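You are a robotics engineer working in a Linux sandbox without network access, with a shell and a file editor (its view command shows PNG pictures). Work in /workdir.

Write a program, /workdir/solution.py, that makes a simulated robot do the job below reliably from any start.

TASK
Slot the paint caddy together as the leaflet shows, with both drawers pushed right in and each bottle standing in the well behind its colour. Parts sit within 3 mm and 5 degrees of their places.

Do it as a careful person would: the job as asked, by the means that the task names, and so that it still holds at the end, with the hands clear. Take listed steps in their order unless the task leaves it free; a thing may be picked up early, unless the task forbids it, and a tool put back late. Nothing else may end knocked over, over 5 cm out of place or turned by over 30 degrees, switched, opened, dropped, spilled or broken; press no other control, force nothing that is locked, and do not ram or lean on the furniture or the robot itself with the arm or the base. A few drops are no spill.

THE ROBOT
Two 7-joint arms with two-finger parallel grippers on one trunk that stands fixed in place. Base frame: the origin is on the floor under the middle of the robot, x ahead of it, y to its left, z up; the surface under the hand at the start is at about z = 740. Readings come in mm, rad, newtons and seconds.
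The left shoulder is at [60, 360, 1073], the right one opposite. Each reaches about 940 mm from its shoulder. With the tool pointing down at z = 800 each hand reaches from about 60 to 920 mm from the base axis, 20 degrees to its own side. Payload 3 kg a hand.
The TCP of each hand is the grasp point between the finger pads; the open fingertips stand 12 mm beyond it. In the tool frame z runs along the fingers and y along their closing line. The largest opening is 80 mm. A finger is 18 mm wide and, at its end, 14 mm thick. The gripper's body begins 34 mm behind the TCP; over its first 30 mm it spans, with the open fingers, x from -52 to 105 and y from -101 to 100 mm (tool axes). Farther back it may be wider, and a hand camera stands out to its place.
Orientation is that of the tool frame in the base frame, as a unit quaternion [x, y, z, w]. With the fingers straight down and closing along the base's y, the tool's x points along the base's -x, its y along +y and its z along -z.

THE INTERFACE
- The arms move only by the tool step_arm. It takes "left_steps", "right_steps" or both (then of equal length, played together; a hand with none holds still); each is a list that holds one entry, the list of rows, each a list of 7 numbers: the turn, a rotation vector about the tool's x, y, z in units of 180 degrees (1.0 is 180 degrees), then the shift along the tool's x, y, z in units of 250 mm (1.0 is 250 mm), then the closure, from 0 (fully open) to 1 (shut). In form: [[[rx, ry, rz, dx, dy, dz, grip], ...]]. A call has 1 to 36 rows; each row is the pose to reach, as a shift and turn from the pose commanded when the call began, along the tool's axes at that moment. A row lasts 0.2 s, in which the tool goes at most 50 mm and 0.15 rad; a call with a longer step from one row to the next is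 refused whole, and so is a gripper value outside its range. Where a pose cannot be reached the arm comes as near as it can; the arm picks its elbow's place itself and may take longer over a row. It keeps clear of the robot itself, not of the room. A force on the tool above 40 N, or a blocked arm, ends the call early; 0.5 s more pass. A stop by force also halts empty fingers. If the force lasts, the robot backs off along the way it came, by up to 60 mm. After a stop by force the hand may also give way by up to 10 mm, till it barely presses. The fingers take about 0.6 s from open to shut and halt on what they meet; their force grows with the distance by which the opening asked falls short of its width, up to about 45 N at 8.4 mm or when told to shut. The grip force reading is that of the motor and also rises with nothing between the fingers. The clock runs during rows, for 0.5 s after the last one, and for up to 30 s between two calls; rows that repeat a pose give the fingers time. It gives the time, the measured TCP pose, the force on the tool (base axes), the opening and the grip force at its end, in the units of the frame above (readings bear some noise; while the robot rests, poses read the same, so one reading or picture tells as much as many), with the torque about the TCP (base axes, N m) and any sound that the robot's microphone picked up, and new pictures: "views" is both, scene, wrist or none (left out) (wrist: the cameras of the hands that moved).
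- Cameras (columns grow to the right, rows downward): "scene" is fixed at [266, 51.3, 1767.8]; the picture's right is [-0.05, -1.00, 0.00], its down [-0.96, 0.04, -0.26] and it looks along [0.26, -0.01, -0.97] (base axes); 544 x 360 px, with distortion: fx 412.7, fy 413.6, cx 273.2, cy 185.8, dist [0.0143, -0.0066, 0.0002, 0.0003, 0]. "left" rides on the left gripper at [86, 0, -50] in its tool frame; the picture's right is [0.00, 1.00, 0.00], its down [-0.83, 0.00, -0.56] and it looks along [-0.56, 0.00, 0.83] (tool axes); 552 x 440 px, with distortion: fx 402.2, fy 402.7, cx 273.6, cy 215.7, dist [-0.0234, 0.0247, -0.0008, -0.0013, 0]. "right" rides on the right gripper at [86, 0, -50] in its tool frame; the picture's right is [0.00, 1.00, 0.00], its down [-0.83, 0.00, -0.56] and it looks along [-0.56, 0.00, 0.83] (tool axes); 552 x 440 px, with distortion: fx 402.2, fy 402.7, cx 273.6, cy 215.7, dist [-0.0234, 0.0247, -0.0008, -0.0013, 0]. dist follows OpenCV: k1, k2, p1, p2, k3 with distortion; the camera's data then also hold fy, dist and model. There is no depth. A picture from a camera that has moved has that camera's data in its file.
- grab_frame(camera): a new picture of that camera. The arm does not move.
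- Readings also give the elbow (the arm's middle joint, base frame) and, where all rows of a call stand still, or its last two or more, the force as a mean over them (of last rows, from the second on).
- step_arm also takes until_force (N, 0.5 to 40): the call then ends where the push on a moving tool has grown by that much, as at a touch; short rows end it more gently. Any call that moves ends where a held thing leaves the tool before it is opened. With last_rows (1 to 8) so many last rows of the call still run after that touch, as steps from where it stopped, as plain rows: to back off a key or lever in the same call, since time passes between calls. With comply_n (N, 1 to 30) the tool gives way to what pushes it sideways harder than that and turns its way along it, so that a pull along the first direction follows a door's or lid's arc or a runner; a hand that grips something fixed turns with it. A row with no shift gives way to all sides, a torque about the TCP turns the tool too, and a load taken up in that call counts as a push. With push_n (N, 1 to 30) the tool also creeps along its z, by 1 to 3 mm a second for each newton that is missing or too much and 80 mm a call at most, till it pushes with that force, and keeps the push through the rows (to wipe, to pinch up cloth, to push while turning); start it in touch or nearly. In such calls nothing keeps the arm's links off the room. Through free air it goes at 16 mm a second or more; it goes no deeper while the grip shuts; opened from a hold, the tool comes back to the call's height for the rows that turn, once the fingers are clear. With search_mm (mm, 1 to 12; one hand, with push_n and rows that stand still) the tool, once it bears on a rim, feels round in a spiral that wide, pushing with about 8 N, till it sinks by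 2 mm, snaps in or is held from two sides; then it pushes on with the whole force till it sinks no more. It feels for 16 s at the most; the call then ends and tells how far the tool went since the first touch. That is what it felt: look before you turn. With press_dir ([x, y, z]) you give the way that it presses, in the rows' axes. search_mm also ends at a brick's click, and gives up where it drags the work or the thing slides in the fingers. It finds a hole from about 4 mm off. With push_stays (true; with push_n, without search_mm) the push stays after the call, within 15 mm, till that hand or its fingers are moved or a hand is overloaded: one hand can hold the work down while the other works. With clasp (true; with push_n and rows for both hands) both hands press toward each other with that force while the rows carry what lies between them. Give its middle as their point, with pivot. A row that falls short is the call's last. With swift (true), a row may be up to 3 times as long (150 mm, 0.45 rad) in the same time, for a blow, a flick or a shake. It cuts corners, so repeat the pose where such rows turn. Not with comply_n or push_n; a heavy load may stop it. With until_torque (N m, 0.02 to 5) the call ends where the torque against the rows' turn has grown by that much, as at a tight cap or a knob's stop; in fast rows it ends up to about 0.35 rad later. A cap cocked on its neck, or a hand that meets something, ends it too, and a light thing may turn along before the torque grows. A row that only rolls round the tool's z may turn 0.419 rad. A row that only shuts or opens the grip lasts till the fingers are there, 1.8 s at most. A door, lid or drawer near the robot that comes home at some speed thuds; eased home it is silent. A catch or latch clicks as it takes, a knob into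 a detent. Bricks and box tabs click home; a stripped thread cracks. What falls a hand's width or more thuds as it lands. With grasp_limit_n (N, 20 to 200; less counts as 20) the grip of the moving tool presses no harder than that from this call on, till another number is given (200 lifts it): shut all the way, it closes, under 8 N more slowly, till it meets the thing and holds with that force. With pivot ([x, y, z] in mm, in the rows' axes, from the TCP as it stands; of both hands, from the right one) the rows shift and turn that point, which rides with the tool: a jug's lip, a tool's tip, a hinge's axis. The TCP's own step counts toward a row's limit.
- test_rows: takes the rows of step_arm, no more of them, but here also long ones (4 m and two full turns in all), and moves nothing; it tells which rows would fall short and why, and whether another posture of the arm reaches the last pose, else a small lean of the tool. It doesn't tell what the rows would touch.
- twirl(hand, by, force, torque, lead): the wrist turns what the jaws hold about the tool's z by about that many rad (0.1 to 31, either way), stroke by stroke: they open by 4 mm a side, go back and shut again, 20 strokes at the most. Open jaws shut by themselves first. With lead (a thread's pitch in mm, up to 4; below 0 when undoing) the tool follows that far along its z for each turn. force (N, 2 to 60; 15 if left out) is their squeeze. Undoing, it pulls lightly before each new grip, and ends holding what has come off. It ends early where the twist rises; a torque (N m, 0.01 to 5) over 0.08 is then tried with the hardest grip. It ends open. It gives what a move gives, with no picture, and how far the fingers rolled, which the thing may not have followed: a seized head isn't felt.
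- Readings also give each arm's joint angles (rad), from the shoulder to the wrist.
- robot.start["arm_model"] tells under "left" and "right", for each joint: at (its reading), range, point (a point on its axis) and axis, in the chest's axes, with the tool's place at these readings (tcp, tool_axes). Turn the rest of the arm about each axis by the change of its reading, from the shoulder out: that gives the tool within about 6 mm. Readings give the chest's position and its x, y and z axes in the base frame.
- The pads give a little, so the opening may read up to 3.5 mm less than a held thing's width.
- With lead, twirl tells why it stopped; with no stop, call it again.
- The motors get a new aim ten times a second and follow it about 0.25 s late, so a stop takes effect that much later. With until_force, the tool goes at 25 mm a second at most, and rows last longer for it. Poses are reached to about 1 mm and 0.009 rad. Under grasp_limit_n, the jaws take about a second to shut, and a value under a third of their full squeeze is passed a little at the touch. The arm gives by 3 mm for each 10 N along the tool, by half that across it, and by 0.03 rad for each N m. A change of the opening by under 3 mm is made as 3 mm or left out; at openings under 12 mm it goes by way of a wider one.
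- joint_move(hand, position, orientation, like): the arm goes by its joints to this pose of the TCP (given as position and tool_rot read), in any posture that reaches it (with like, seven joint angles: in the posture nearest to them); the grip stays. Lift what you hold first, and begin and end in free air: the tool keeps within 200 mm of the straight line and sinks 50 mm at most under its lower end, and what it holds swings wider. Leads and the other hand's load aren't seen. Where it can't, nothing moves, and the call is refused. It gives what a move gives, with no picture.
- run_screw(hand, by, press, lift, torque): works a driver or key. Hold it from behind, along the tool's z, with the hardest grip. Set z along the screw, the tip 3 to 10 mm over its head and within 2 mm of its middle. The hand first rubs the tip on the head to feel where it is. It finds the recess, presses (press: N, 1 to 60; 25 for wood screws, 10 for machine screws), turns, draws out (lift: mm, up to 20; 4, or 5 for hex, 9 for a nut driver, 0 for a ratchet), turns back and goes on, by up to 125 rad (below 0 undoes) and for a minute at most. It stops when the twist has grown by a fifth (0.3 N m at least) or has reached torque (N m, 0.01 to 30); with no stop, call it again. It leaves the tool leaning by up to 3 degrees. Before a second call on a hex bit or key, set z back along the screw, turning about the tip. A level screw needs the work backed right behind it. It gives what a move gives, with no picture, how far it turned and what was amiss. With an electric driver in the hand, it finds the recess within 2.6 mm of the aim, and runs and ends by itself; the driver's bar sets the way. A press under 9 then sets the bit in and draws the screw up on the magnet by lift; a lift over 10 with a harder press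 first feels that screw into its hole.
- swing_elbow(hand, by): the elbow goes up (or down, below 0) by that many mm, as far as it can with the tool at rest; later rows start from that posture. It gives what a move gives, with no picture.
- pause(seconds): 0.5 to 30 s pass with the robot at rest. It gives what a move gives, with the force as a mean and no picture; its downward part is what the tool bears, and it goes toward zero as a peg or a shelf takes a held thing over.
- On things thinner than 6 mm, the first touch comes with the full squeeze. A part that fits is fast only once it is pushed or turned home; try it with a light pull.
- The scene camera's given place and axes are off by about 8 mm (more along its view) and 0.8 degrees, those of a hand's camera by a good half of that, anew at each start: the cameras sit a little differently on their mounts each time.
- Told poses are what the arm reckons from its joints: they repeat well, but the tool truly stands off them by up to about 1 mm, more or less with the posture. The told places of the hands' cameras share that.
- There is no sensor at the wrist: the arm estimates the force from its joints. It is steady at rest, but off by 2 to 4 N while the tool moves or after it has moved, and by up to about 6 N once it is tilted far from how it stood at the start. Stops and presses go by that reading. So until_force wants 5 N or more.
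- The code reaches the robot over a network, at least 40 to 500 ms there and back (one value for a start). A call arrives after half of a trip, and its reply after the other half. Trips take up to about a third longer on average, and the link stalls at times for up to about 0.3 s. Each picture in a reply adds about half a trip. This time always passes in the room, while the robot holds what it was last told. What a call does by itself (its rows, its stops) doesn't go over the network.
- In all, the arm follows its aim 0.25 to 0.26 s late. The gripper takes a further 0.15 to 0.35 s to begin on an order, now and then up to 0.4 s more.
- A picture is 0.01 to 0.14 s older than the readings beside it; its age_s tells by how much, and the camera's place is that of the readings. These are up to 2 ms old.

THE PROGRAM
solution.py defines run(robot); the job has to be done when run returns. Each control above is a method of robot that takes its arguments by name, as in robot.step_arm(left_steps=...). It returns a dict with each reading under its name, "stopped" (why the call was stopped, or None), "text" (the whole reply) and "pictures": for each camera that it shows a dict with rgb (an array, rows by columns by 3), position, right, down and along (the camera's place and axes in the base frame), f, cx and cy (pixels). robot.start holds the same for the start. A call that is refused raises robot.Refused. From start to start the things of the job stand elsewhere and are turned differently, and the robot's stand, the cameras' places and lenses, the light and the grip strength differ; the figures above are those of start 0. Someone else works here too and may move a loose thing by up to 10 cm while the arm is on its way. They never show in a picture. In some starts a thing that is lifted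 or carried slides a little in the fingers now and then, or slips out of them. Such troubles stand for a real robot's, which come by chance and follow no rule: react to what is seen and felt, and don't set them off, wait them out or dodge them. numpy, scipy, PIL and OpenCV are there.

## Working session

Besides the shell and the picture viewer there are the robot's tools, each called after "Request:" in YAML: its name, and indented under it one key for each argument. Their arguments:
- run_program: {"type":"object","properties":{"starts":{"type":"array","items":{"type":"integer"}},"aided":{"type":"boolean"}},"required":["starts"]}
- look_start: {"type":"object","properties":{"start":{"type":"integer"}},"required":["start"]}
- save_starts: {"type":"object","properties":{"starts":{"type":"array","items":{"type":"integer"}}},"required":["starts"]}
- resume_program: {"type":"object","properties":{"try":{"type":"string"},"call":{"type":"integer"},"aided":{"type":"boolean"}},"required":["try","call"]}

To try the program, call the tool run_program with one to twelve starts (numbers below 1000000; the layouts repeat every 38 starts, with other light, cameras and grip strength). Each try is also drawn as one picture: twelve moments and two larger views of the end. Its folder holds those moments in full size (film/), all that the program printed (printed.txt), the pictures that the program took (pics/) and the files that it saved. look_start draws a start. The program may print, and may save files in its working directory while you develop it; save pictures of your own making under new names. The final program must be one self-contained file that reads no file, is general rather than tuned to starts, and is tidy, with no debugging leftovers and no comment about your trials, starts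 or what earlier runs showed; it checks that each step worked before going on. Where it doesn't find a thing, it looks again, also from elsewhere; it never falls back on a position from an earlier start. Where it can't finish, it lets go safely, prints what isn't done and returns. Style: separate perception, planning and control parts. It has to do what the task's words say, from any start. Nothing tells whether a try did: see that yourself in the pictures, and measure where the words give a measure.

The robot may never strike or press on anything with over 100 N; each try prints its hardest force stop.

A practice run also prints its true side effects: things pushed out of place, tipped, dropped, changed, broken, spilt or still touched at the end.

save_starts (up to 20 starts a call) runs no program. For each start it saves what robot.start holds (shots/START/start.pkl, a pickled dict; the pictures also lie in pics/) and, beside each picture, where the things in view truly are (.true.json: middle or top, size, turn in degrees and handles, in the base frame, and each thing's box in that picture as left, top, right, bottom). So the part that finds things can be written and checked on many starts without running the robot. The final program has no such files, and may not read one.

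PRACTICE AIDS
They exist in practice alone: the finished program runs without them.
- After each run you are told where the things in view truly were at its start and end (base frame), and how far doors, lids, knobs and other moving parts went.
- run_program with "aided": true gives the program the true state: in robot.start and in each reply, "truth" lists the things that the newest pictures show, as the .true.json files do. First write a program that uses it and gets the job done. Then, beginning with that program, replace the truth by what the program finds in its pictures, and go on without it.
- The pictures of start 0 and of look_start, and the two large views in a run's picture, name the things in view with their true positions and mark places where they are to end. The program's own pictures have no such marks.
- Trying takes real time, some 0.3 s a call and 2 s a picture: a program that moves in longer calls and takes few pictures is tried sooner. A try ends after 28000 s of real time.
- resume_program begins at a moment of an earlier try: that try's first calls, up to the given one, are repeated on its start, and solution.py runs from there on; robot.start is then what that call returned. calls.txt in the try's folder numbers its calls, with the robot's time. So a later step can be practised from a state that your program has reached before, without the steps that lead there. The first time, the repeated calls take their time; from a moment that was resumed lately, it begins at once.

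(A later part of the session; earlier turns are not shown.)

```bash
cd /workdir && cat src/f_plan.py
```

```text
# ======================================================================================
# Planning
# ======================================================================================

DOWN = turn(Y * np.pi)
CAMERA_AXIS = unit((-0.56, 0, 0.83))
OPEN = 80.0
FAST, STEADY, GENTLE = (45.0, 0.14), (25.0, 0.1), (10.0, 0.05)  # mm and rad per row
TRAVEL_LEVEL = TABLE + 90
BLOCKED = 6.0  # the cost of having to move a loose part out of the way


def tool_pose(point, yaw, pitch=0.0):
    """Fingers down with the camera facing yaw; with pitch they lean the way that it faces."""
    return shift(*point) @ turn(Z * yaw) @ turn(-Y * pitch) @ DOWN


def view_pose(point, distance, yaw, pitch):
    """The tool's pose at which its camera looks at a point from this far."""
    axes = tool_pose((0, 0, 0), yaw, pitch)
    return shift(*(point - carry(axes, CAMERA_PLACE + distance * CAMERA_AXIS))) @ axes


def swing_and_yaw(pose):
    """A tool's attitude as a lean from the vertical (a rotation vector) and a turn about the vertical."""
    swing = unit(np.cross(-Z, pose[:3, 2])) * np.arccos(np.clip(-pose[2, 2], -1, 1))
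    return swing, yaw_of(turn(-swing) @ pose @ DOWN)


def hand_boxes(opening):
    body = [box(46, 204, (-66, -34)), box(66, 204, (-100, -66)), box((-52, -23), 36, (-78, -42))]
    camera = [box((72, 108), 32, (-78, -44)), box((23, 100), 32, (-110, -70))]
    wrist = [box(96, 96, (-155, -100)), box(260, 260, (-290, -155))]
    return np.concatenate([finger_boxes(opening), body, camera, wrist])


def separation(poses, boxes, things):
    """For each pose and thing, how far at least the boxes at that pose stay from the thing."""
    middles, halves = boxes.mean(1), (boxes[:, 1] - boxes[:, 0]) / 2
    result = np.zeros((len(poses), len(things)))
    for k, thing in enumerate(things):
        theirs = thing.shape.boxes
        their_halves = (theirs[:, 1] - theirs[:, 0]) / 2
        relative = inv(thing.pose) @ poses
        axes = relative[:, :3, :3]
        apart = (middles @ axes.swapaxes(1, 2) + relative[:, None, :3, 3])[:, :, None] - theirs.mean(1)
        on_their_axes = np.abs(apart) - their_halves - (halves @ np.abs(axes).swapaxes(1, 2))[:, :, None]
        on_own_axes = np.abs(apart @ axes[:, None]) - halves[:, None] - (their_halves @ np.abs(axes))[:, None]
        result[:, k] = np.maximum(on_their_axes, on_own_axes).max(3).min((1, 2))
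    return result


def marker(pose, boxes):
    """A stand-in obstacle, for the other hand or for room that has to stay free."""
    return Thing("marker", Shape("marker", boxes), pose)


def raised(pose, boxes, level=TRAVEL_LEVEL):
    return shift(z=max(0.0, level - lowest(pose, boxes))) @ pose


def backed_off(tool, distance):
    """The tool's pose, drawn back as nearly upward as the plane of its pads allows."""
    across = tool[:3, 1]
    return shift(*distance * unit(Z - across[2] * across)) @ tool


class Reach:
    """What one arm can reach, worked out from its build with the elbow up."""

    def __init__(self, model, chest):
        points = np.array(model["point"])
        wrist = (points[5] - model["tcp"]) @ np.transpose(model["tool_axes"])
        self.shoulder = carry(chest, points[1])
        self.side = np.sign(self.shoulder[1])
        self.upper, self.lower = np.linalg.norm(points[[3, 5]] - points[[1, 3]], axis=1)
        self.crank = np.arccos(abs(unit(points[5] - points[3]) @ model["axis"][4]))
        self.offset, self.length = np.hypot(*wrist[:2]), -wrist[2]
        rolls = np.array(model["range"][6]) * -np.dot(model["axis"][6], model["tool_axes"][2])
        self.roll_middle, self.roll_span = rolls.mean(), np.ptp(rolls) / 2

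    def azimuth(self, point):
        return np.arctan2(point[1] - self.shoulder[1], point[0] - self.shoulder[0])

    def posture(self, poses):
        """For each pose: how far the arm is stretched (1 is straight), and the wrist's roll from mid-range."""
        axis = poses[:, :3, 2]
        flange = poses[:, :3, 3] - self.length * axis - self.shoulder
        forearm = ahead = unit(flange * (1, 1, 0))
        for _ in range(3):
            # The wrist's centre lies off the tool's axis, back along the forearm; "ahead" decides where they align.
            guide = forearm + 0.25 * ahead
            back = unit(axis * (guide * axis).sum(1, keepdims=True) - guide)
            wrist = flange + self.offset * back
            span, outward = np.linalg.norm(wrist, axis=1, keepdims=True), unit(wrist)
            cosine = (span ** 2 + self.lower ** 2 - self.upper ** 2) / (2 * span * self.lower)
            dip = np.arccos(np.clip(cosine, -1, 1)) + self.crank
            forearm = np.cos(dip) * outward + np.sin(dip) * unit(outward * outward[:, 2:] - Z)
        roll = np.arctan2((back * poses[:, :3, 1]).sum(1), (back * poses[:, :3, 0]).sum(1))
        return span[:, 0] / (self.upper + self.lower), wrap(roll - self.roll_middle)

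    def strain(self, poses):
        """A cost for each pose: 0 where it is easy to reach, infinite where it is out of reach."""
        stretch, roll = self.posture(poses)
        across = -self.side * poses[:, 1, 3]
        shares = np.array([(stretch - 0.9) / 0.096, (0.52 - stretch) / 0.14, (across - 100) / 160,
                           (np.abs(roll) - self.roll_span + rad(40)) / rad(33)])
        return np.where(shares.max(0) > 1, np.inf, 2 * (np.maximum(shares, 0) ** 3).sum(0))

    def line(self, start, end, pace=FAST):
        """Poses along the straight way to the end, turning the way that the wrist can."""
        (swing, yaw), (end_swing, end_yaw) = swing_and_yaw(start), swing_and_yaw(end)
        rolls = self.posture(np.array([start, end]))[1]
        likely = self.azimuth(end[:3, 3]) - self.azimuth(start[:3, 3]) + rolls[1] - rolls[0]
        spin, way = likely + wrap(end_yaw - yaw - likely), (end - start)[:3, 3]
        count = int(max(np.linalg.norm(way) / pace[0], (abs(spin) + np.linalg.norm(end_swing - swing)) / pace[1])) + 1
        return [shift(*start[:3, 3] + s * way) @ turn(swing + s * (end_swing - swing)) @ tool_pose((0, 0, 0), yaw + s * spin)
                for s in np.arange(1, count + 1) / count]


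def plan_travel(reach, start, end, boxes, obstacles):
    """Waypoints from start to end: up, across above all that stands on the table, and down."""
    def drawn_in(pose, by):
        return shift(*by * unit((reach.shoulder - pose[:3, 3]) * (1, 1, 0))) @ pose

    options = []
    for rise, inward in sorted(itertools.product((0, 25, 50, 85, 130, 200), (0, 80, 160)), key=sum):
        a, b = (raised(pose, boxes, TRAVEL_LEVEL + rise) for pose in (start, end))
        way = [a, drawn_in(a, inward), drawn_in(b, inward), b] if inward else [a, b]
        poses = np.array([a] + [p for leg in zip(way, way[1:]) for p in reach.line(*leg, (15, 0.1))])
        room = np.minimum(separation(poses, boxes, obstacles).min(1, initial=99), lowest(poses, boxes) - TRAVEL_LEVEL + 25)
        unreachable = np.isinf(reach.strain(poses[1:])).mean()
        options.append((min(room.min(), 15) - 30 * unreachable, way + [end]))
        if options[-1][0] >= 15:
            break
    return max(options, key=lambda option: option[0])[1]


def plan_view(arm, world, point, distance, yaw, pitch):
    """A free, reachable pose that is as like the wanted view of the point as can be, and its cost."""
    changes = np.array(list(itertools.product((0, 50, 100, 170), rad(np.arange(-90, 91, 15)), rad((-15, 0, 15)))))
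    poses = np.array([view_pose(point, distance + d, yaw + y, pitch + p) for d, y, p in changes])
    boxes = arm.boxes()
    free = (separation(poses, boxes, world.obstacles()).min(1, initial=99) > 25) & (lowest(poses, boxes) > TRAVEL_LEVEL + 10)
    costs = np.where(free, np.abs(changes) @ (0.01, 1.5, 2.0) + arm.reach.strain(poses), np.inf)
    return poses[costs.argmin()], costs.min()


@dataclass(eq=False)
class Grasp:
    """A way to hold a part: the tool's pose in the part's frame, the width between the pads, and a cost."""
    pose: np.ndarray
    width: float
    opening: float
    cost: float = 0.0


def leaning_grasps(point, yaw, width, opening, pitches, cost=0.0):
    """Grasps that lean about the closing line, with the fingertips no lower than in the upright one."""
    grasps = []
    for pitch in rad(pitches):
        dip = 10 * abs(np.sin(pitch)) + 12 * (np.cos(pitch) - 1)
        grasps.append(Grasp(shift(z=dip) @ tool_pose(point, yaw, pitch), width, opening, cost + abs(pitch) * 2))
    return grasps


def lying_grasps(point, up, across, width, depths):
    """Grasps over a face that is up when the part lies, with the fingertips reaching these depths below it."""
    face = make_pose(point, np.c_[np.cross(across, up), across, up])
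    return [Grasp(face @ g.pose, width, g.opening, g.cost) for depth, yaw in itertools.product(depths, (0, np.pi))
            for g in leaning_grasps((0, 0, 12 - depth), yaw, width, min(width + 18, OPEN), LEANS[:5], 4 / depth)]


LEANS = (0, -15, 15, -30, 30, -42, 42)
# Long parts are held off their middle toward the camera, which then sees past their end.
FITTING_GRASPS = {
    SHORT_PANEL: leaning_grasps((0, 0, 14), 0, 6, 24, LEANS),
    BACK_PANEL: [g for x in (-26, -42) for g in leaning_grasps((x, 0, 14), 0, 6, 24, LEANS, -(26 + x) / 50)],
    TOP: [g for side, x in itertools.product((1, -1), (19, 40)) for g in leaning_grasps(
        (-side * x, WELL_Y, 22), (1 - side) * np.pi / 2, 36, 56, (0, -15, 15, -30), (x - 19) / 50)],
    DRAWER: [Grasp(tool_pose((0, -21, 36), -np.pi / 2, rad(-15)), 58, 76)],
    BOTTLE: leaning_grasps((0, 0, 49), 0, 24, 48, (0, -15, 15)) + leaning_grasps((0, 0, 49), 0, 24, 48, (-30, 30), 1.0),
}
MOVING_GRASPS = {
    TOP: [g for x, yaw in itertools.product((-45, -19, 19, 45), (0, np.pi)) for g in leaning_grasps(
        (x, WELL_Y, 22), yaw, 36, 56, LEANS, abs(x) / 50)],
    DRAWER: [g for yaw, width in ((-90, 58), (90, 58), (0, 66), (180, 66)) for g in leaning_grasps(
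        (0, 0, 40), rad(yaw), width, min(width + 18, OPEN), LEANS, (width - 58) / 16)],
    BOTTLE: leaning_grasps((0, 0, 49), 0, 24, 48, LEANS),
}
RESCUE_GRASPS = {
    SHORT_PANEL: [g for z, across, width in ((0, X, 66), (12, X, 66), (0, Z, 60))
                  for g in lying_grasps((0, 3, z), Y, across, width, (4.4, 7, 12))] + lying_grasps((33, 0, 0), X, Y, 6, (18,)),
    BACK_PANEL: [g for x, width in ((0, 60), (28, 60), (56, 44))
                 for g in lying_grasps((x, 3, 0), Y, Z, width, (4.4, 7, 12))] + lying_grasps((69, 0, 0), X, Y, 6, (18,)),
    DRAWER: [g for up, across in itertools.product((X, -X, Y, -Y, -Z), (X, Y, Z)) if not up @ across
             for g in lying_grasps(21 * Z + up * (29, 33, 21), up, across, across @ (58, 66, 42), (16,))],
    BOTTLE: [g for z in (18, 10) for g in lying_grasps((12, 0, z), X, Y, 24, (21.5, 18))],
}


def alike(poses, shape):
    """For each pose of a part, all those in which it looks the same."""
    return np.array(poses)[:, None] @ shape.symmetry


def crowding(world, poses, boxes, obstacles):
    """A cost for how close the boxes come to things at each pose, and which loose parts are in their way."""
    apart = separation(poses, boxes, obstacles)
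    loose = np.array([world.is_loose(thing) for thing in obstacles])
    blocked = apart < np.where(loose, 5, 1)
    costs = np.where(blocked, np.where(loose, BLOCKED, np.inf), 0.6 * np.clip(1 - apart / 15, 0, 1) ** 2).sum(1)
    return costs, blocked


def blockers(world, poses, boxes, obstacles):
    return [thing for thing, hit in zip(obstacles, crowding(world, poses, boxes, obstacles)[1].any(0)) if hit]


def hand_costs(arm, world, poses, opening, obstacles):
    """The cost of bringing the open hand down to each of the poses (in an array of any shape)."""
    flat, boxes = poses.reshape(-1, 4, 4), hand_boxes(opening)
    costs = np.maximum(arm.reach.strain(flat), arm.reach.strain(shift(z=80) @ flat))
    costs[lowest(flat, boxes) < TABLE + 1.5] = np.inf
    possible = np.isfinite(costs)
    if possible.any():
        costs[possible] += crowding(world, flat[possible], boxes, obstacles)[0]
    return costs.reshape(poses.shape[:-2])


def pick_costs(arms, world, thing, poses, grasps, obstacles):
    """For each pose of a part, the cost of the best way to take it there."""
    poses = alike(poses, thing.shape)
    return np.min([hand_costs(arm, world, poses @ grasp.pose, grasp.opening, obstacles).min(1) + grasp.cost
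                   for arm, grasp in itertools.product(arms, grasps)], axis=0)


@dataclass
class Transfer:
    """How a part gets from one place to another. Its pose at each end is the one of its alike poses that suits.

    If the other hand takes it over at the goal, that is the onward transfer.
    """
    cost: float
    arm: object = None
    grasp: Grasp = None
    source: np.ndarray = None
    goal: np.ndarray = None
    onward: object = None

    def legs(self):
        return [self] if self.onward is None else [self, self.onward]


def plan_transfers(arms, world, thing, sources, goals, grasps, goal_costs=0.0):
    """For each source, the cheapest way to carry the thing from there to one of the goals."""
    sources, goals, obstacles = alike(sources, thing.shape), alike(goals, thing.shape), world.obstacles(thing)
    best = [Transfer(np.inf)] * len(sources)
    for arm, grasp in itertools.product(arms, grasps) if len(goals) else ():
        picks = hand_costs(arm, world, sources @ grasp.pose, grasp.opening, obstacles) + grasp.cost
        if (picks.min(1) < [transfer.cost for transfer in best]).any():
            places = hand_costs(arm, world, goals @ grasp.pose, grasp.opening, obstacles) + np.reshape(goal_costs, (-1, 1))
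            index = np.unravel_index(places.argmin(), places.shape)
            for k, costs in enumerate(picks + places[index]):
                if costs.min() < best[k].cost:
                    best[k] = Transfer(costs.min(), arm, grasp, sources[k, costs.argmin()], goals[index])
    return best


# The room that the caddy takes up, and that the hand needs before it to put the drawers in.
WORK_SPACE = np.array([box(190, (-50, 60), (0, 100)), box(210, (-135, -40), (0, 100)),
                       box(290, (-175, -40), (50, 100)), box(340, (-110, 145), (92, 130))])


def at_site(world, boxes):
    """A marker at the caddy's site, as a list that is empty till the site is chosen."""
    return [] if world.site is None else [marker(world.site, boxes)]


def free_spots(world, thing, keep_out, count=40):
    """Roomy places on the mat near a part, in several turns each, and a cost for each."""
    points = FLOOR_PLAN[::5, ::5].reshape(-1, 3)
    points = points[(np.abs(points[:, 1]) < 380) & (points[:, 0] > 330)]
    radius = np.linalg.norm(thing.shape.corners[:, :2], axis=1).max()
    poses, column = np.array([shift(*point) for point in points]), np.array([box(1, 1, (0, 60))])
    obstacles = [*world.obstacles(thing), *keep_out, *at_site(world, WORK_SPACE)]
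    room = np.minimum(separation(poses, column, obstacles).min(1), world.room(points) - 20) - radius
    costs = np.linalg.norm(points - thing.pose[:3, 3], axis=1) / 200 + 3 * np.clip(1 - room / 70, 0, 1) ** 2
    order = [k for k in costs.argsort() if room[k] > 12]
    chosen = order[:count // 2] + order[count // 2::6][:count // 2]
    turns = spins(1 if thing.shape is BOTTLE else 12)
    return (poses[chosen][:, None] @ turns).reshape(-1, 4, 4), np.repeat(costs[chosen], len(turns))


def resting_places(arms, world, thing, keep_out=()):
    """Where a part can wait for its turn, and a cost for each: a panel in the holder, any other on the mat."""
    if thing.shape.kind == "panel":
        slots = world.holder.pose @ np.reshape(world.empty_places(thing, world.holder), (-1, 4, 4))
        return slots, crowding(world, slots, thing.shape.boxes, world.obstacles(thing, world.holder))[0]
    spots, costs = free_spots(world, thing, keep_out)
    obstacles = world.obstacles(thing) + at_site(world, CADDY.boxes)
    return spots, costs + np.minimum(pick_costs(arms, world, thing, spots, FITTING_GRASPS[thing.shape][:1], obstacles), 4)


def plan_parking(arms, world, thing, keep_out=(), goals=None):
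    """How to set a loose part down elsewhere: out of the way, or where it can be taken on to one of the goals."""
    spots, costs = resting_places(arms, world, thing, keep_out)
    if goals is not None:
        costs = costs + [onward.cost for onward in plan_transfers(arms, world, thing, spots, goals, FITTING_GRASPS[thing.shape])]
    return plan_transfers(arms, world, thing, [thing.pose], spots, MOVING_GRASPS[thing.shape], costs)[0]


def is_hemmed_in(arms, world, thing):
    """Whether the finished caddy would keep the hands from a part that they can take now."""
    now, later = (pick_costs(arms, world, thing, [thing.pose], MOVING_GRASPS[thing.shape], world.obstacles(thing) + extra)[0]
                  for extra in ([], at_site(world, CADDY.boxes)))
    return later > now + 3


def best_goal(arm, world, thing, grasp, goals, goal_costs):
    """The goal that is cheapest for a part held in this way, and its cost."""
    goals = alike(goals, thing.shape)
    costs = hand_costs(arm, world, goals @ grasp.pose, grasp.opening, world.obstacles(thing)) + goal_costs[:, None]
    return (goals.reshape(-1, 4, 4)[costs.argmin()], costs.min()) if costs.size else (None, np.inf)


STAND_OFF = 160.0
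MEETINGS = np.array(list(itertools.product((430, 500, 570), rad((0, -25, 25)), rad((0, -20, -40)), rad((0, -15, 15)))))
MEETING_POSES = np.array([shift(x, 0, TABLE + 260) @ turn(Z * yaw) @ turn(Y * pitch) @ turn(X * roll)
                          for x, yaw, pitch, roll in MEETINGS])


def plan_meeting(giver, taker, given, taken):
    """Where a part goes from one hand to the other, given both tools' poses in its frame, and the cost."""
    down, across = unit(given[:3, 2] + taken[:3, 2]), taker.reach.side * unit(given[:3, 2] - taken[:3, 2])
    poses = MEETING_POSES @ inv(make_pose((given + taken)[:3, 3] / 2, np.c_[np.cross(down, across), across, -down]))
    costs = 0.5 * np.abs(MEETINGS[:, 1:]).sum(1)
    for arm, tool in ((giver, given), (taker, taken)):
        costs = costs + np.maximum(arm.reach.strain(poses @ tool), arm.reach.strain(poses @ tool @ shift(z=-STAND_OFF)))
        costs[lowest(poses @ tool, hand_boxes(OPEN)) < TABLE + 170] = np.inf
    return poses[costs.argmin()], costs.min()


def rescue_picks(arm, world, thing, count=16):
    """The cheapest ways for a hand to pick up a part as it lies."""
    sources, obstacles, picks = alike([thing.pose], thing.shape)[0], world.obstacles(thing), []
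    for grasp in RESCUE_GRASPS.get(thing.shape, []):
        for source in sources[(sources @ grasp.pose)[:, 2, 2] < -0.6]:
            way = np.array([backed_off(source @ grasp.pose, distance) for distance in (0, 15, 30)])
            cost = hand_costs(arm, world, way, grasp.opening, obstacles).max() + grasp.cost + abs(way[0, 2, 1])
            picks.append(Transfer(cost, arm, grasp, source))
    return sorted((pick for pick in picks if np.isfinite(pick.cost)), key=lambda pick: pick.cost)[:count]


def plan_rescue(arms, world, thing):
    """How a fallen part is stood up again: by one hand if it can, or else by handing it to the other."""
    goals, goal_costs = resting_places(arms, world, thing)
    grasps, symmetry = MOVING_GRASPS.get(thing.shape, FITTING_GRASPS[thing.shape]), thing.shape.symmetry
    best = plan_transfers(arms, world, thing, [thing.pose], goals, grasps, goal_costs)[0]
    for giver, taker in (arms, arms[::-1]):
        places = [(grasp, *best_goal(taker, world, thing, grasp, goals, goal_costs)) for grasp in grasps]
        for pick, (grasp, goal, place_cost) in itertools.product(rescue_picks(giver, world, thing), places):
            cost, giving = 2 + pick.cost + place_cost + grasp.cost, [marker(pick.grasp.pose, hand_boxes(pick.grasp.opening))]
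            for flip in symmetry[np.abs(symmetry[:, :3, :3] @ grasp.pose[:3, 2] @ pick.grasp.pose[:3, 2] + 0.2) < 0.35]:
                way = np.array([flip @ grasp.pose @ shift(z=-distance) for distance in (0, 25, 50)])
                if cost < best.cost and (room := separation(way, hand_boxes(grasp.opening), giving).min()) > 4:
                    meeting, strain = plan_meeting(giver, taker, pick.grasp.pose, way[0])
                    if (total := cost + strain + 5 / room) < best.cost:
                        onward = Transfer(place_cost, taker, grasp, meeting @ flip, goal)
                        best = Transfer(total, giver, pick.grasp, pick.source, meeting, onward)
    return best


@dataclass
class Drag:
    """How a part that cannot be taken where it lies is pushed along the table with the fingertips."""
    cost: float
    arm: object = None
    opening: float = 0.0
    start: np.ndarray = None
    way: np.ndarray = None


HOOK_GAP = 5.0


def hooks(thing):
    """Ways to set the fingertips behind a face or an edge: the push's direction, the opening and the tool's poses."""
    level_axis = thing.pose[:3, np.abs(thing.pose[2, :3]).argmin()]
    frames = turn(Z * np.arctan2(level_axis[1], level_axis[0])) @ spins(8)
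    sides = [(frame, 4) for frame in frames[::2]] + [(frame, 2) for frame in frames[1::2] if thing.fallen]
    for points, (frame, count) in itertools.product(carry(thing.pose, thing.shape.corners).reshape(-1, 8, 3), sides):
        points = carry(inv(frame), points)
        face = points[points[:, 0].argsort()[:count]]
        levels = [z for z in (TABLE + 1.6, TABLE + BASE_HEIGHT + 1.6, face[:, 2].min() + 2) if z < face[:, 2].mean()]
        for yaws, opening in (((0, 180), np.clip(np.ptp(face[:, 1]) - 40, 0, 70)), ((-90, 90), 0.0)):
            tips, poses = corners(finger_boxes(opening)[::3]), []
            for z, yaw, lean in itertools.product(levels, rad(yaws), rad((0, -14, 14, -28, 28, -40, 40))):
                tool = tool_pose((0, 0, 0), yaw, lean)
                x = face[:, 0].min() - HOOK_GAP - carry(tool, tips)[:, 0].max()
                poses.append(frame @ shift(x, face[:, 1].mean(), z - carry(tool, tips)[:, 2].min()) @ tool)
            if poses:
                yield frame[:3, 0], opening, np.array(poses)


def plan_drag(arms, world, thing, onward):
    """The push after which the next step is cheapest; onward gives that step's cost as things then stand."""
    before, obstacles, options = thing.pose, world.obstacles(*thing.family()), []
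    loose = np.array([world.is_loose(other) for other in obstacles])
    for (direction, opening, starts), arm in itertools.product(hooks(thing), arms):
        costs = hand_costs(arm, world, starts, opening, obstacles) + 2 * np.arccos(np.clip(-starts[:, 2, 2], -1, 1))
        costs[separation(starts, hand_boxes(opening), thing.family()).min(1) < 1.5] = np.inf
        for distance in (20, 35, 55, 75, 100):
            ends = shift(*(distance + HOOK_GAP) * direction) @ starts
            costs = np.maximum(costs, hand_costs(arm, world, ends, opening, obstacles))
            swept = np.array([shift(*share * distance * direction) @ before for share in np.linspace(0, 1, 5)])
            apart = separation(swept, thing.shape.boxes, obstacles)
            struck = (apart < np.minimum(3, apart[0] - 1.5)).any(0)
            room, room_before = (world.room(carry(pose, thing.shape.corners)).min() for pose in swept[[-1, 0]])
            if np.isinf(costs.min()) or (struck & ~loose).any() or room < min(12, room_before + 1):
                break
            cost = distance / 100 + costs.min() + BLOCKED * struck.sum()
            options.append(Drag(cost, arm, opening, starts[costs.argmin()], distance * direction))
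    best, judged = Drag(np.inf), set()
    for drag in sorted(options, key=lambda option: option.cost):
        if drag.cost < best.cost and tuple(drag.way.round()) not in judged:
            judged.add(tuple(drag.way.round()))
            thing.pose = shift(*drag.way) @ before
            drag.cost += onward()
            best = min(best, drag, key=lambda option: option.cost)
    thing.pose = before
    return best


def rescue_cost(arms, world, thing):
    """The cost of standing a fallen part up; where there is no way yet, a high one that falls with the room round it."""
    room = np.minimum(separation(thing.pose[None], thing.shape.boxes, world.obstacles(thing)), 80)
    return min(plan_rescue(arms, world, thing).cost, 30 + 10 * ((1 - room / 80) ** 2).sum())


PUSH_LEAN = rad(-28)


def pushing_pose(x, y):
    """In the caddy's frame: shut fingers lean in under the top, with their leading edge at x, y."""
    return tool_pose((x, y, BASE_HEIGHT + 14), -np.pi / 2, PUSH_LEAN) @ shift(-9, 0, -12)


DRAWER_OUT, DRAWER_LET_GO = shift(0, -78, 1), shift(0, -30, 1)


def drawer_way(side, height):
    """From a drawer's place: its poses as it goes in, one corner first, which leaves more room for error."""
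    return np.array([shift(side * x, y, height) @ turn(Z * side * rad(yaw)) @ shift(-side * 29, -33)
                     for x, y, yaw in ((26.5, -45, 7), (26.5, -30.5, 7), (30.3, -30.5, 7), (30.5, -29, 0), (29, -24, 0))])


def base_sites(arms, world):
    """Poses for the base, its present one first, and how badly each suits the building for reach and room."""
    sites = np.array([world.base.pose] + [flat_pose(x, y, rad(yaw)) for x, y, yaw in itertools.product(
        range(380, 721, 20), range(-160, 161, 20), range(-135, -44, 15))])
    outline = np.c_[rectangle(170, 175, 0, -35), np.zeros(4)]
    outline = np.vstack([outline, (outline + np.roll(outline, 1, 0)) / 2, outline.mean(0)])
    room = world.room(outline @ sites[:, :3, :3].swapaxes(1, 2) + sites[:, None, :3, 3]).min(1)
    costs = np.where(room > 10, np.clip(1 - room / 40, 0, 1), np.inf)
    keys = [pushing_pose(x, -60) for x in DRAWER_X] + [tool_pose((0, 0, 100), np.pi / 2)]
    strains = np.array([[arm.reach.strain(sites @ key) for key in keys] for arm in arms])
    costs += np.minimum(strains, 4).sum((0, 1)) + np.where(np.isinf(strains).all(0).any(0), np.inf, 0)
    return sites, costs + crowding(world, sites, WORK_SPACE, world.obstacles(*world.base.family()))[0]


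def holder_sites(arms, world):
    """Poses for the holder, its present one and some a little off it, and how hard its panels are to reach there."""
    holder = world.holder
    sites = np.array([holder.pose] + [shift(*distance * spin[:3, 0]) @ holder.pose for distance in (18, 34) for spin in spins(12)])
    costs = [pick_costs(arms, world, panel, sites @ panel.local, FITTING_GRASPS[panel.shape], [world.leaflet])
             for panel in holder.children]
    return sites, np.maximum(np.max(costs, axis=0) - 1, 0)


def slide_paths(start, sites, count):
    """Ways to each site: it turns either way round, and before, while or after it shifts."""
    even = np.linspace(0, 1, count)
    early, late = np.minimum(2 * even, 1), np.maximum(2 * even - 1, 0)
    short = wrap(np.arctan2(sites[:, 1, 0], sites[:, 0, 0]) - yaw_of(start))
    paths = np.tile(np.eye(4), (len(sites), 6, count, 1, 1))
    timings = ((even, even), (early, late), (late, early))
    for k, (spin, (shifting, turning)) in enumerate(itertools.product((short, short - np.sign(short) * 2 * np.pi), timings)):
        yaws = yaw_of(start) + spin[:, None] * turning
        paths[:, k, :, :3, :3] = Rotation.from_rotvec(yaws.reshape(-1, 1) * Z).as_matrix().reshape(-1, count, 3, 3)
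        paths[:, k, :, :3, 3] = start[:3, 3] + ((sites - start)[:, None, :3, 3] * (1, 1, 0)) * shifting[:, None]
    return paths


@dataclass
class Slide:
    """How the base or the holder is slid along the table by a panel that stands in it."""
    cost: float
    arm: object = None
    grasp: Grasp = None
    path: np.ndarray = None


def plan_slide(arms, world, handle, sites, costs):
    """The best of the sites and the way there; no arm is named if the first one, the present, does well enough."""
    carrier, count = handle.parent, 25
    obstacles, best = world.obstacles(*carrier.family()), Slide(costs[0] - 1)
    costs = costs + np.linalg.norm((sites - carrier.pose)[:, :2, 3], axis=1) / 400
    chosen = costs.argsort()[:150]
    paths = slide_paths(carrier.pose, sites[chosen], count)
    apart = separation(paths.reshape(-1, 4, 4), carrier.shape.boxes, obstacles).reshape(-1, count, len(obstacles))
    loose = np.array([world.is_loose(thing) for thing in obstacles])
    grazed = (apart < np.minimum(12, apart[:, :1] - 1)).any(1)
    turned = np.abs(wrap(np.diff(np.arctan2(paths[..., 1, 0], paths[..., 0, 0])))).sum(-1)
    totals = (costs[chosen, None] + 0.2 * turned).ravel() + np.where(grazed, np.where(loose, BLOCKED, np.inf), 0).sum(1)
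    totals[world.room(paths[..., :3, 3]).min(-1).ravel() < min(90, world.room(carrier.pose[:3, 3]) - 10)] = np.inf
    grasps = [Grasp(spin @ g.pose, g.width, g.opening, g.cost) for g in FITTING_GRASPS[handle.shape] for spin in spins(2)]
    others = [thing for thing in carrier.family() if thing is not handle]
    grasps = [g for g in grasps if separation((handle.pose @ g.pose)[None], hand_boxes(g.opening), others).min() > 1]
    for k, arm, grasp in itertools.product(totals.argsort()[:200], arms, grasps):
        if totals[k] + grasp.cost < best.cost:
            path = paths.reshape(-1, count, 4, 4)[k]
            hands = hand_costs(arm, world, path @ handle.local @ grasp.pose, grasp.opening, obstacles)
            best = min(best, Slide(totals[k] + grasp.cost + hands.max(), arm, grasp, path), key=lambda slide: slide.cost)
    return best


def misfit(thing, target):
    """How far the corners of a part are from those of its target, across the way that it goes in."""
    errors = carry(inv(target) @ thing.pose, thing.shape.corners) - thing.shape.corners
    return np.abs(errors[:, [0, 2] if thing.shape is DRAWER else [0, 1]]).max()
```

```bash
cd /workdir && sed -n 185,320p src/h_job.py
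```

```text
        return plan.legs()[-1]

    def hand_over(self, plan):
        giver, taker, grasp, thing = plan.arm, plan.onward.arm, plan.onward.grasp, plan.arm.held
        self.travel(giver, plan.goal @ plan.grasp.pose)
        self.look(giver, around=False)
        pose = thing.pose @ inv(plan.goal) @ plan.onward.source
        taker.set_opening(grasp.opening)
        self.go(taker, pose @ grasp.pose @ shift(z=-STAND_OFF))
        taker.move(pose @ grasp.pose @ shift(z=-45), pace=STEADY)
        taken = taker.feel(pose @ grasp.pose, force=10) and taker.close_on(grasp)
        if taken:
            thing.pose = pose
            taker.take(thing, grasp)
        freed = giver if taken else taker
        freed.set_opening((plan.grasp if taken else grasp).opening)
        freed.move(freed.aim @ shift(z=-STAND_OFF), pace=STEADY)
        self.withdraw(freed)
        if not taken:
            raise Setback(f"the other hand did not get hold of the {thing.name}")
        self.look(taker, around=False)

    def hover(self, arm, frame, place, vantage=np.eye(4)):
        """Carry the held part to above its place, and see the frame from there, wherever it has got to."""
        for _ in range(3):
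            planned = frame.pose
            self.travel(arm, self.above(arm, arm.tool_for(frame.pose @ vantage @ place)))
            self.expect(arm, frame)
            if frame in self.world.missing:
                self.find_missing()
                self.need(frame)
                continue
            target = arm.tool_for(frame.pose @ place)
            if hand_costs(arm, self.world, target[None], arm.grasp.opening, self.world.obstacles())[0] >= BLOCKED + 4:
                break
            if change(planned, frame.pose) < 12:
                return
        raise Setback(f"the way to the place of the {arm.held.name} is not free")

    def line_up(self, arm, frame, place):
        """Hold a part just short of its place in a frame, as a picture taken there confirms."""
        tolerance = PLAY[arm.held.shape.kind]
        for _ in range(4):
            target = frame.pose @ place
            arm.move(arm.tool_for(target), pace=GENTLE)
            arm.settle(target, tolerance)
            self.look(arm, around=arm.held.shape is not TOP)
            self.need(frame)
            if misfit(arm.held, frame.pose @ place) < tolerance + 0.3:
                return
        arm.settle(frame.pose @ place, tolerance)

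    def slot_in(self, arm, frame, place):
        """Lower the held part into its slots or its well, and let go once it is down."""
        thing = arm.held
        depth = BLOCK - PLATE if thing.shape is BOTTLE else TAB
        ahead = unit((place @ inv(thing.local))[:3, 0] * (1, 1, 0))
        for error in (0, 0, 1.2, -1.2):
            # The top hides what is under it, so the frame is looked at with the top drawn back.
            self.hover(arm, frame, place, vantage=shift(*-55 * ahead * (thing.shape is TOP)))
            self.line_up(arm, frame, shift(*error * ahead + (depth + 5) * Z) @ place)
            level = (frame.pose @ place)[2, 3]
            arm.feel(shift(z=level - thing.pose[2, 3] - 0.5) @ arm.aim)
            if thing.pose[2, 3] - level < depth / 2:
                arm.let_go()
                thing.seat(frame, place)
                self.lift(arm)
                return self.confirm(self.look(arm)[0], thing)
            arm.move(shift(z=6) @ arm.aim, pace=GENTLE)
        raise Setback(f"the {thing.name} does not go in")

    def confirm(self, view, thing):
        """Go on counting a part as seated only if this view, or else one from another side, shows it in its place."""
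        sides = iter(yaw_of(thing.parent.pose) + rad((90, 50, 130)))
        while not self.world.is_seated(view, thing):
            if (side := next(sides, None)) is None:
                self.world.lose(thing)
                raise Setback(f"the {thing.name} is not in its place")
            view, _ = self.view_point(thing.pose[:3, 3], 230, lambda _: side)

    def set_down(self, arm, goal):
        """Lower the held part till it rests, and let go of it."""
        thing = arm.held
        self.travel(arm, self.above(arm, arm.tool_for(goal)))
        self.look(arm)
        arm.move(arm.tool_for(shift(z=15) @ goal), pace=GENTLE)
        arm.feel(arm.tool_for(shift(z=-2) @ goal))
        arm.let_go()
        self.lift(arm)
        self.world.lose(thing)
        self.look(arm)

    def put_down(self, arm, goal):
        """Leave the held part at one of its resting places."""
        thing, holder = arm.held, self.world.holder
        if thing.shape.kind == "panel":
            places = alike(self.world.empty_places(thing, holder), thing.shape).reshape(-1, 4, 4)
            self.slot_in(arm, holder, min(places, key=lambda place: change(holder.pose @ place, goal)))
        else:
            self.set_down(arm, goal)

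    def put_away(self, arm):
        """Get rid of the held part: to a resting place, or else back to where it came from."""
        places = resting_places(self.arms, self.world, arm.held)
        goal, cost = best_goal(arm, self.world, arm.held, arm.grasp, *places)
        if cost < BLOCKED + 2:
            self.put_down(arm, goal)
        else:
            self.set_down(arm, self.taken_from)

    def clear_way(self, boxes_at, ignoring, depth=0):
        """Park the first loose part that is in the way of these boxes at these poses. Returns whether one was."""
        world = self.world
        in_way = [t for boxes, poses in boxes_at for t in blockers(world, np.array(poses), boxes, world.obstacles(*ignoring))]
        in_way = [thing for thing in in_way if world.is_loose(thing)]
        if in_way:
            keep_out = [marker(pose, boxes) for boxes, poses in boxes_at for pose in poses]
            self.park(in_way[0], plan_parking(self.arms, world, in_way[0], keep_out), depth + 1)
        return bool(in_way)

    def is_blocked(self, thing, plan, depth=0):
        if plan.arm is None or depth > 3:
            raise Setback(f"there is no way to take the {thing.name}")
        hands = [(hand_boxes(leg.grasp.opening), [leg.source @ leg.grasp.pose, leg.goal @ leg.grasp.pose]) for leg in plan.legs()]
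        return self.clear_way(hands, [thing], depth)

    def park(self, thing, plan, depth=0):
        """Carry out a plan that ends at a resting place, or else do the first thing that clears its way."""
        if not self.is_blocked(thing, plan, depth):
            last = self.pick(thing, plan)
            self.put_down(last.arm, last.goal)

    def push(self, things, onward):
        """Push one of the things to where the next step gets cheapest. Returns whether there was a way."""
        world = self.world
        plans = [(plan_drag(self.arms, world, thing, partial(onward, thing)), thing) for thing in things if self.pushes[thing] < 8]
```

```bash
cd /workdir && cat src/e_world.py; cat src/a_head.py | sed -n 1,105p
```

```text
FLOOR_CELL = 5.0
FLOOR_PLAN = np.dstack([*np.meshgrid(np.arange(200, 1101, FLOOR_CELL), np.arange(-600, 601, FLOOR_CELL), indexing="ij"),
                        np.full((181, 241), TABLE)])
NUDGED = looseness((3, 3, 1), (0.3, 0.3, 3))
LYING_STILL = looseness((1.5, 1.5, 0.5), (0.7, 0.7, 1.5))
IN_ITS_PLACE = looseness((3, 3, 3), (2, 2, 2))


def lowest(poses, boxes):
    """The height of the lowest corner of the boxes at each pose."""
    return (poses[..., 2, :3] @ corners(boxes).T).min(-1) + poses[..., 2, 3]


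def set_on_table(thing):
    """Correct a thing's pose so that it stands flat on the table."""
    thing.pose = flat_pose(*thing.pose[:2, 3], yaw_of(thing.pose))


def in_the_fingers(tool, slide, swing):
    """A prior for a held part: it can slide and turn only in the plane of the pads, and slides most easily down."""
    across = tool[:3, 1]
    up = unit(Z - across[2] * across)
    return looseness((slide, 0.3, 2), (0.3, swing, 0.3), np.c_[np.cross(across, up), across, up])


def drawer_front(view, caddy, x):
    """Where a drawer's white front meets the base, as a y in the caddy's frame, or None if no front shows."""
    ys = np.arange(-42, -30, 0.25)
    line = np.array([[(x + across, y, BASE_HEIGHT) for across in range(-22, 23, 4)] for y in ys])
    board, front = (view.sample(view.tint, view.project(carry(caddy.pose, line + step))) for step in (-1.2 * Y, 1.2 * Z))
    contrast = np.median((board - front) @ (1, -1, 0), axis=1)
    return ys[contrast > 0.9 * contrast.max()].mean() if contrast.max() > 0.08 else None


class World:
    """What is known of the table: where the parts are, and where the mat is bare."""

    def __init__(self):
        self.holder, self.base, self.top = Thing("panel holder", HOLDER), Thing("base", BASE), Thing("top", TOP)
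        self.short_panels = [Thing("short panel", SHORT_PANEL) for _ in SLOT_X]
        self.back_panel = Thing("back panel", BACK_PANEL)
        self.drawers = [Thing("drawer", DRAWER) for _ in DRAWER_X]
        self.bottles = [Thing(colour + " bottle", BOTTLE, colour=colour) for colour in COLOURS]
        self.leaflet = Thing("leaflet", leaflet_shape(), leaflet_pose(FLOOR_PLAN[-1, 0, 0], 0, -np.pi / 2))
        self.parts = [self.holder, self.top, self.base, *self.drawers, *self.bottles, *self.short_panels, self.back_panel]
        for panel in self.parts[-4:]:
            panel.seat(self.holder, self.empty_places(panel, self.holder)[0])
        self.missing = [thing for thing in self.parts if thing.parent is None]
        self.bare = np.zeros(FLOOR_PLAN.shape[:2], bool)
        self.dot_votes = np.zeros((len(WELL_X), len(COLOURS)))
        self.site = None  # where the caddy is to be built, once that is chosen

    def scene(self):
        """All parts whose place is known."""
        return [thing for thing in self.parts if thing.root() not in self.missing]

    def standing(self):
        """The known parts that are neither held nor seated in another one."""
        return [thing for thing in self.scene() if thing.parent is None]

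    def obstacles(self, *without):
        return [t for t in self.scene() if t.root() in self.parts and t not in without] + [self.leaflet]

    def skyline(self, point):
        """The height of the tallest part near a point."""
        near = [t for t in self.obstacles()[:-1] if np.linalg.norm((t.pose[:3, 3] - point)[:2]) < 130]
        return max((carry(t.pose, t.shape.corners)[:, 2].max() for t in near), default=TABLE)

    def is_loose(self, thing):
        """Whether a part stands by itself, so that it can simply be set aside."""
        return thing in (self.top, *self.drawers, *self.bottles) and thing.parent is None and not thing.fallen

    def empty_places(self, thing, frame):
        """The places that a part may take in the base or the holder, in their frame."""
        places = PLACES[frame.shape].get(thing.shape, [])
        if thing.shape is BOTTLE:
            places = [place for place, colour in zip(places, self.well_colours() or ()) if colour == thing.colour]
        taken = [other.local for other in frame.children if other.shape is thing.shape]
        return [place for place in places if all(gap(place, pose)[0] > 35 for pose in taken)]

    def well_colours(self):
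        """The colour that belongs to each well, or None while the dots seen leave it in doubt."""
        orders = sorted(itertools.permutations(range(len(COLOURS))), key=lambda o: -self.dot_votes[range(len(o)), o].sum())
        best, second = (self.dot_votes[range(len(order)), order].sum() for order in orders[:2])
        return [COLOURS[k] for k in orders[0]] if best >= second + 2 else None

    def lose(self, thing):
        thing.unseat()
        if thing not in self.missing:
            self.missing.append(thing)

    def search(self, view, thing, centre, span):
        """Look near the centre for a missing part that stands on the table. Returns whether it was found."""
        found = thing.shape.kind != "panel" and detect(view, thing, self.scene(), centre, span)
        if found:
            self.missing.remove(thing)
            thing.fallen = False
        return found

    def search_fallen(self, views, thing, centre):
        """Look near the centre for a missing part that may lie anyhow, or may be in a place of its own after all."""
        if thing not in (self.holder, self.base) and detect_in_space(views, thing, self.scene(), centre, self.room):
            self.missing.remove(thing)
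            thing.fallen = thing.shape.kind == "panel" or not thing.upright or abs(thing.pose[2, 3] - TABLE) > 2.5 or (
                thing.shape.mismatch(thing.pose, flat_pose(*thing.pose[:2, 3], yaw_of(thing.pose))) > 4)
            for frame in (self.holder, self.base):
                for place in self.empty_places(thing, frame):
                    if thing.shape.mismatch(thing.pose, frame.pose @ place) < 3.5:
                        thing.seat(frame, place)

    def track(self, view, thing, prior):
        """Refit a thing where it is thought to be. Returns whether it is there, or None if the view cannot tell."""
        before, scene = thing.pose, self.scene()
        count = family_support(view, thing, scene)[1]
        if count < 14:
            return None
        fit([view], [thing], scene, [16 * prior], (1.5, 0.8))
        near, share = thing.pose, family_support(view, thing, scene)[0]
        if share < (0.75 if thing.shape is BOTTLE else 0.92):
            thing.pose = before
            fit([view], [thing], scene, [prior])
            wide_share = family_support(view, thing, scene)[0]
            thing.pose, share = (thing.pose, wide_share) if wide_share > share + 0.06 else (near, share)
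        if thing.shape is BOTTLE:
            share = min(share + 0.2, 1.5 * bottle_colour(view, thing, scene))
        if share > 0.6:
            return True
        thing.pose = before
        return False if count >= (30 if thing.shape is BOTTLE else 50) and share < 0.45 else None

    def track_held(self, view, thing):
        """Refit a held part. It may have slid down or swung between the pads, which shows in its crosswise edges."""
        before, tool, scene, is_round = thing.pose, view.tool, self.scene(), thing.shape is BOTTLE
        if family_support(view, thing, scene)[1] < 14:
            return
        near, wide = (in_the_fingers(tool, *spread) for spread in (((0.4, 0.4), (0.2, 0.3)) if is_round else ((0.75, 1), (1.5, 3))))
        fit([view], [thing], scene, [near], (1.5, 0.8))
        fits = [(even_support(view, thing, scene), thing.pose)]
        slips = itertools.product(range(0, 22, 3), (0,) if is_round else (0, -6, 6)) if fits[0][0] < 0.85 else ()
        for drop, angle in slips:
            thing.pose = shift(z=-drop) @ tool @ turn(Y * rad(angle)) @ inv(tool) @ before
            fit([view], [thing], scene, [wide], (3, 1.5, 0.8))
            fits.append((even_support(view, thing, scene) - 0.1 - abs(angle) / 150, thing.pose))
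        share, pose = max(fits, key=lambda option: option[0])
        thing.pose = pose if share > 0.45 else before

    def is_seated(self, view, thing):
        """Whether a part is in the place that it is thought to be seated in, or None if the view cannot tell."""
        place = thing.local
        there = self.track(view, thing, IN_ITS_PLACE)
        distance, angle = gap(thing.local, place)
        thing.local = place
        return there and bool(distance < 2.2 and angle < rad(4))

    def observe(self, view):
        """Bring all that stands in a view up to date. Returns the things that were seen."""
        seen = []
        for thing in self.standing():
            if not thing.fallen:
                set_on_table(thing)
            there = self.track(view, thing, LYING_STILL if thing.fallen else NUDGED)
            if there:
                seen.append(thing)
                if thing.fallen and thing.shape is DRAWER and np.linalg.norm(view.eye - thing.pose[:3, 3]) < 240:
                    thing.pose = drawer_attitude([view], thing, self.scene())
            elif there is not None:
                self.lose(thing)
        for thing in list(self.missing):
            centre = thing.pose[:3, 3]
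            if view.in_frame(view.project(centre), -150) and self.search(view, thing, centre, 130):
                seen.append(thing)
        if self.top.root() in seen and self.top.upright:
            for well, colour in enumerate(dot_colours(view, self.top, self.scene())):
                self.dot_votes[well] += np.array(COLOURS) == colour
        return seen

    def discover(self, views, things):
        """Search whole views for those of the things that are missing."""
        for view, thing in itertools.product(views, things):
            if thing in self.missing:
                self.search(view, thing, view.on_level(view.centre, TABLE), 300)

    def calibrate(self, views):
        """Fit one camera's error on its mount, together with the wooden parts that its views show."""
        things, scene = [t for t in self.standing() if t.shape is not BOTTLE], self.scene()
        priors = [ON_TABLE] * len(things)
        for thing in things:
            set_on_table(thing)
        fit(views, things, scene, priors, (10, 10, 6, 3, 1.5), calibrate=True)
        moved = [(view, thing) for view in views for thing in things if family_support(view, thing, scene)[0] < 0.5]
        fit(views, things, scene, priors, (1.5, 0.8, 0.8), calibrate=True, skip=moved)

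    def map_mat(self, views):
        """Note where the mat is bare, or is covered only by parts that are kept track of."""
        for view in views:
            seen = view.sees(FLOOR_PLAN.reshape(-1, 3), []).reshape(self.bare.shape)
            self.bare |= seen & (view.sample(view.mask("mat"), view.project(FLOOR_PLAN)) > 0.5)
        along = np.arange(-450, 451, FLOOR_CELL)
        behind = flat_pose(*self.leaflet.pose[:2, 3], yaw_of(self.leaflet.pose)) @ shift(y=30)
        beside = along[self.room(carry(behind, along[:, None] * X)) > 12]
        self.leaflet.shape = leaflet_shape((beside[beside < 0].max(initial=-450), beside[beside > 0].min(initial=450)))
        for thing in self.standing():
            extent = np.abs(thing.shape.corners).max(0) + 20
            self.bare |= (np.abs(carry(inv(thing.pose), FLOOR_PLAN)) < extent)[..., :2].all(2)

    def room(self, points):
        """How far each point is from the table's edge and from all that is no part of the job."""
        distance = ndimage.distance_transform_edt(np.pad(self.bare, 1)) * FLOOR_CELL
        cells = (points - FLOOR_PLAN[0, 0]).reshape(-1, 3)[:, :2] / FLOOR_CELL + 1
        return ndimage.map_coordinates(distance, cells.T, order=1).reshape(points.shape[:-1])


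"""Assemble the paint caddy: panels, top, drawers and bottles, in the leaflet's order.

The file has five parts: geometry and part models, perception, planning, control and the job.
Lengths are in mm, angles in rad, and poses are 4 x 4 matrices in the robot's base frame.
"""
import itertools
from collections import Counter
from dataclasses import dataclass
from functools import partial

import cv2
import numpy as np
from scipy import ndimage
from scipy.spatial.transform import Rotation

# ======================================================================================
# Geometry
# ======================================================================================

TABLE = 740.0
X, Y, Z = np.eye(3)
rad = np.radians
inv = np.linalg.inv


def unit(v):
    v = np.asarray(v, float)
    return v / np.maximum(np.linalg.norm(v, axis=-1, keepdims=True), 1e-9)


def wrap(angle):
    return (angle + np.pi) % (2 * np.pi) - np.pi


def make_pose(position=(0, 0, 0), axes=None):
    pose = np.eye(4)
    pose[:3, 3] = position
    if axes is not None:
        pose[:3, :3] = axes
    return pose


def shift(x=0.0, y=0.0, z=0.0):
    return make_pose((x, y, z))


def turn(vector):
    return make_pose(axes=Rotation.from_rotvec(vector).as_matrix())


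def spins(count):
    return np.array([turn(Z * angle) for angle in np.arange(count) * 2 * np.pi / count])


def twist(pose):
    """The rotation vector of a pose."""
    return Rotation.from_matrix(pose[:3, :3]).as_rotvec()


def nudge(six):
    """The pose for a shift (first three numbers) and a rotation vector (last three)."""
    return shift(*six[:3]) @ turn(six[3:])


def flat_pose(x, y, yaw, z=TABLE):
    return shift(x, y, z) @ turn(Z * yaw)


def yaw_of(pose):
    return np.arctan2(pose[1, 0], pose[0, 0])


def carry(pose, points):
    return np.asarray(points, float) @ pose[:3, :3].T + pose[:3, 3]


def gap(a, b):
    """The distance and the angle between two poses."""
    return np.linalg.norm(a[:3, 3] - b[:3, 3]), np.linalg.norm(twist(inv(a) @ b))


def change(a, b):
    """One measure for both: a turn counts as much as it moves a point 40 mm off its axis."""
    return np.dot(gap(a, b), (1, 40))


def box(x, y, z):
    """A box as its lowest and highest corner; a single number is a size about zero."""
    return np.array([(-s / 2, s / 2) if np.isscalar(s) else sorted(s) for s in (x, y, z)], float).T


def corners(boxes):
    picks = np.array(list(itertools.product((0, 1), repeat=3)))
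    return np.concatenate([b[picks, np.arange(3)] for b in boxes])


def rays_blocked(starts, end, boxes):
    """Which of the straight lines from the starts to the end pass through one of the boxes."""
    way = end - starts
    way = np.where(np.abs(way) < 1e-9, 1e-9, way)[:, None]
    a, b = ((boxes[:, k] + inset - starts[:, None]) / way for k, inset in ((0, 0.05), (1, -0.05)))
    enter, leave = np.minimum(a, b).max(2), np.maximum(a, b).min(2)
    return ((enter < leave) & (leave > 0) & (enter < 1)).any(1)
```

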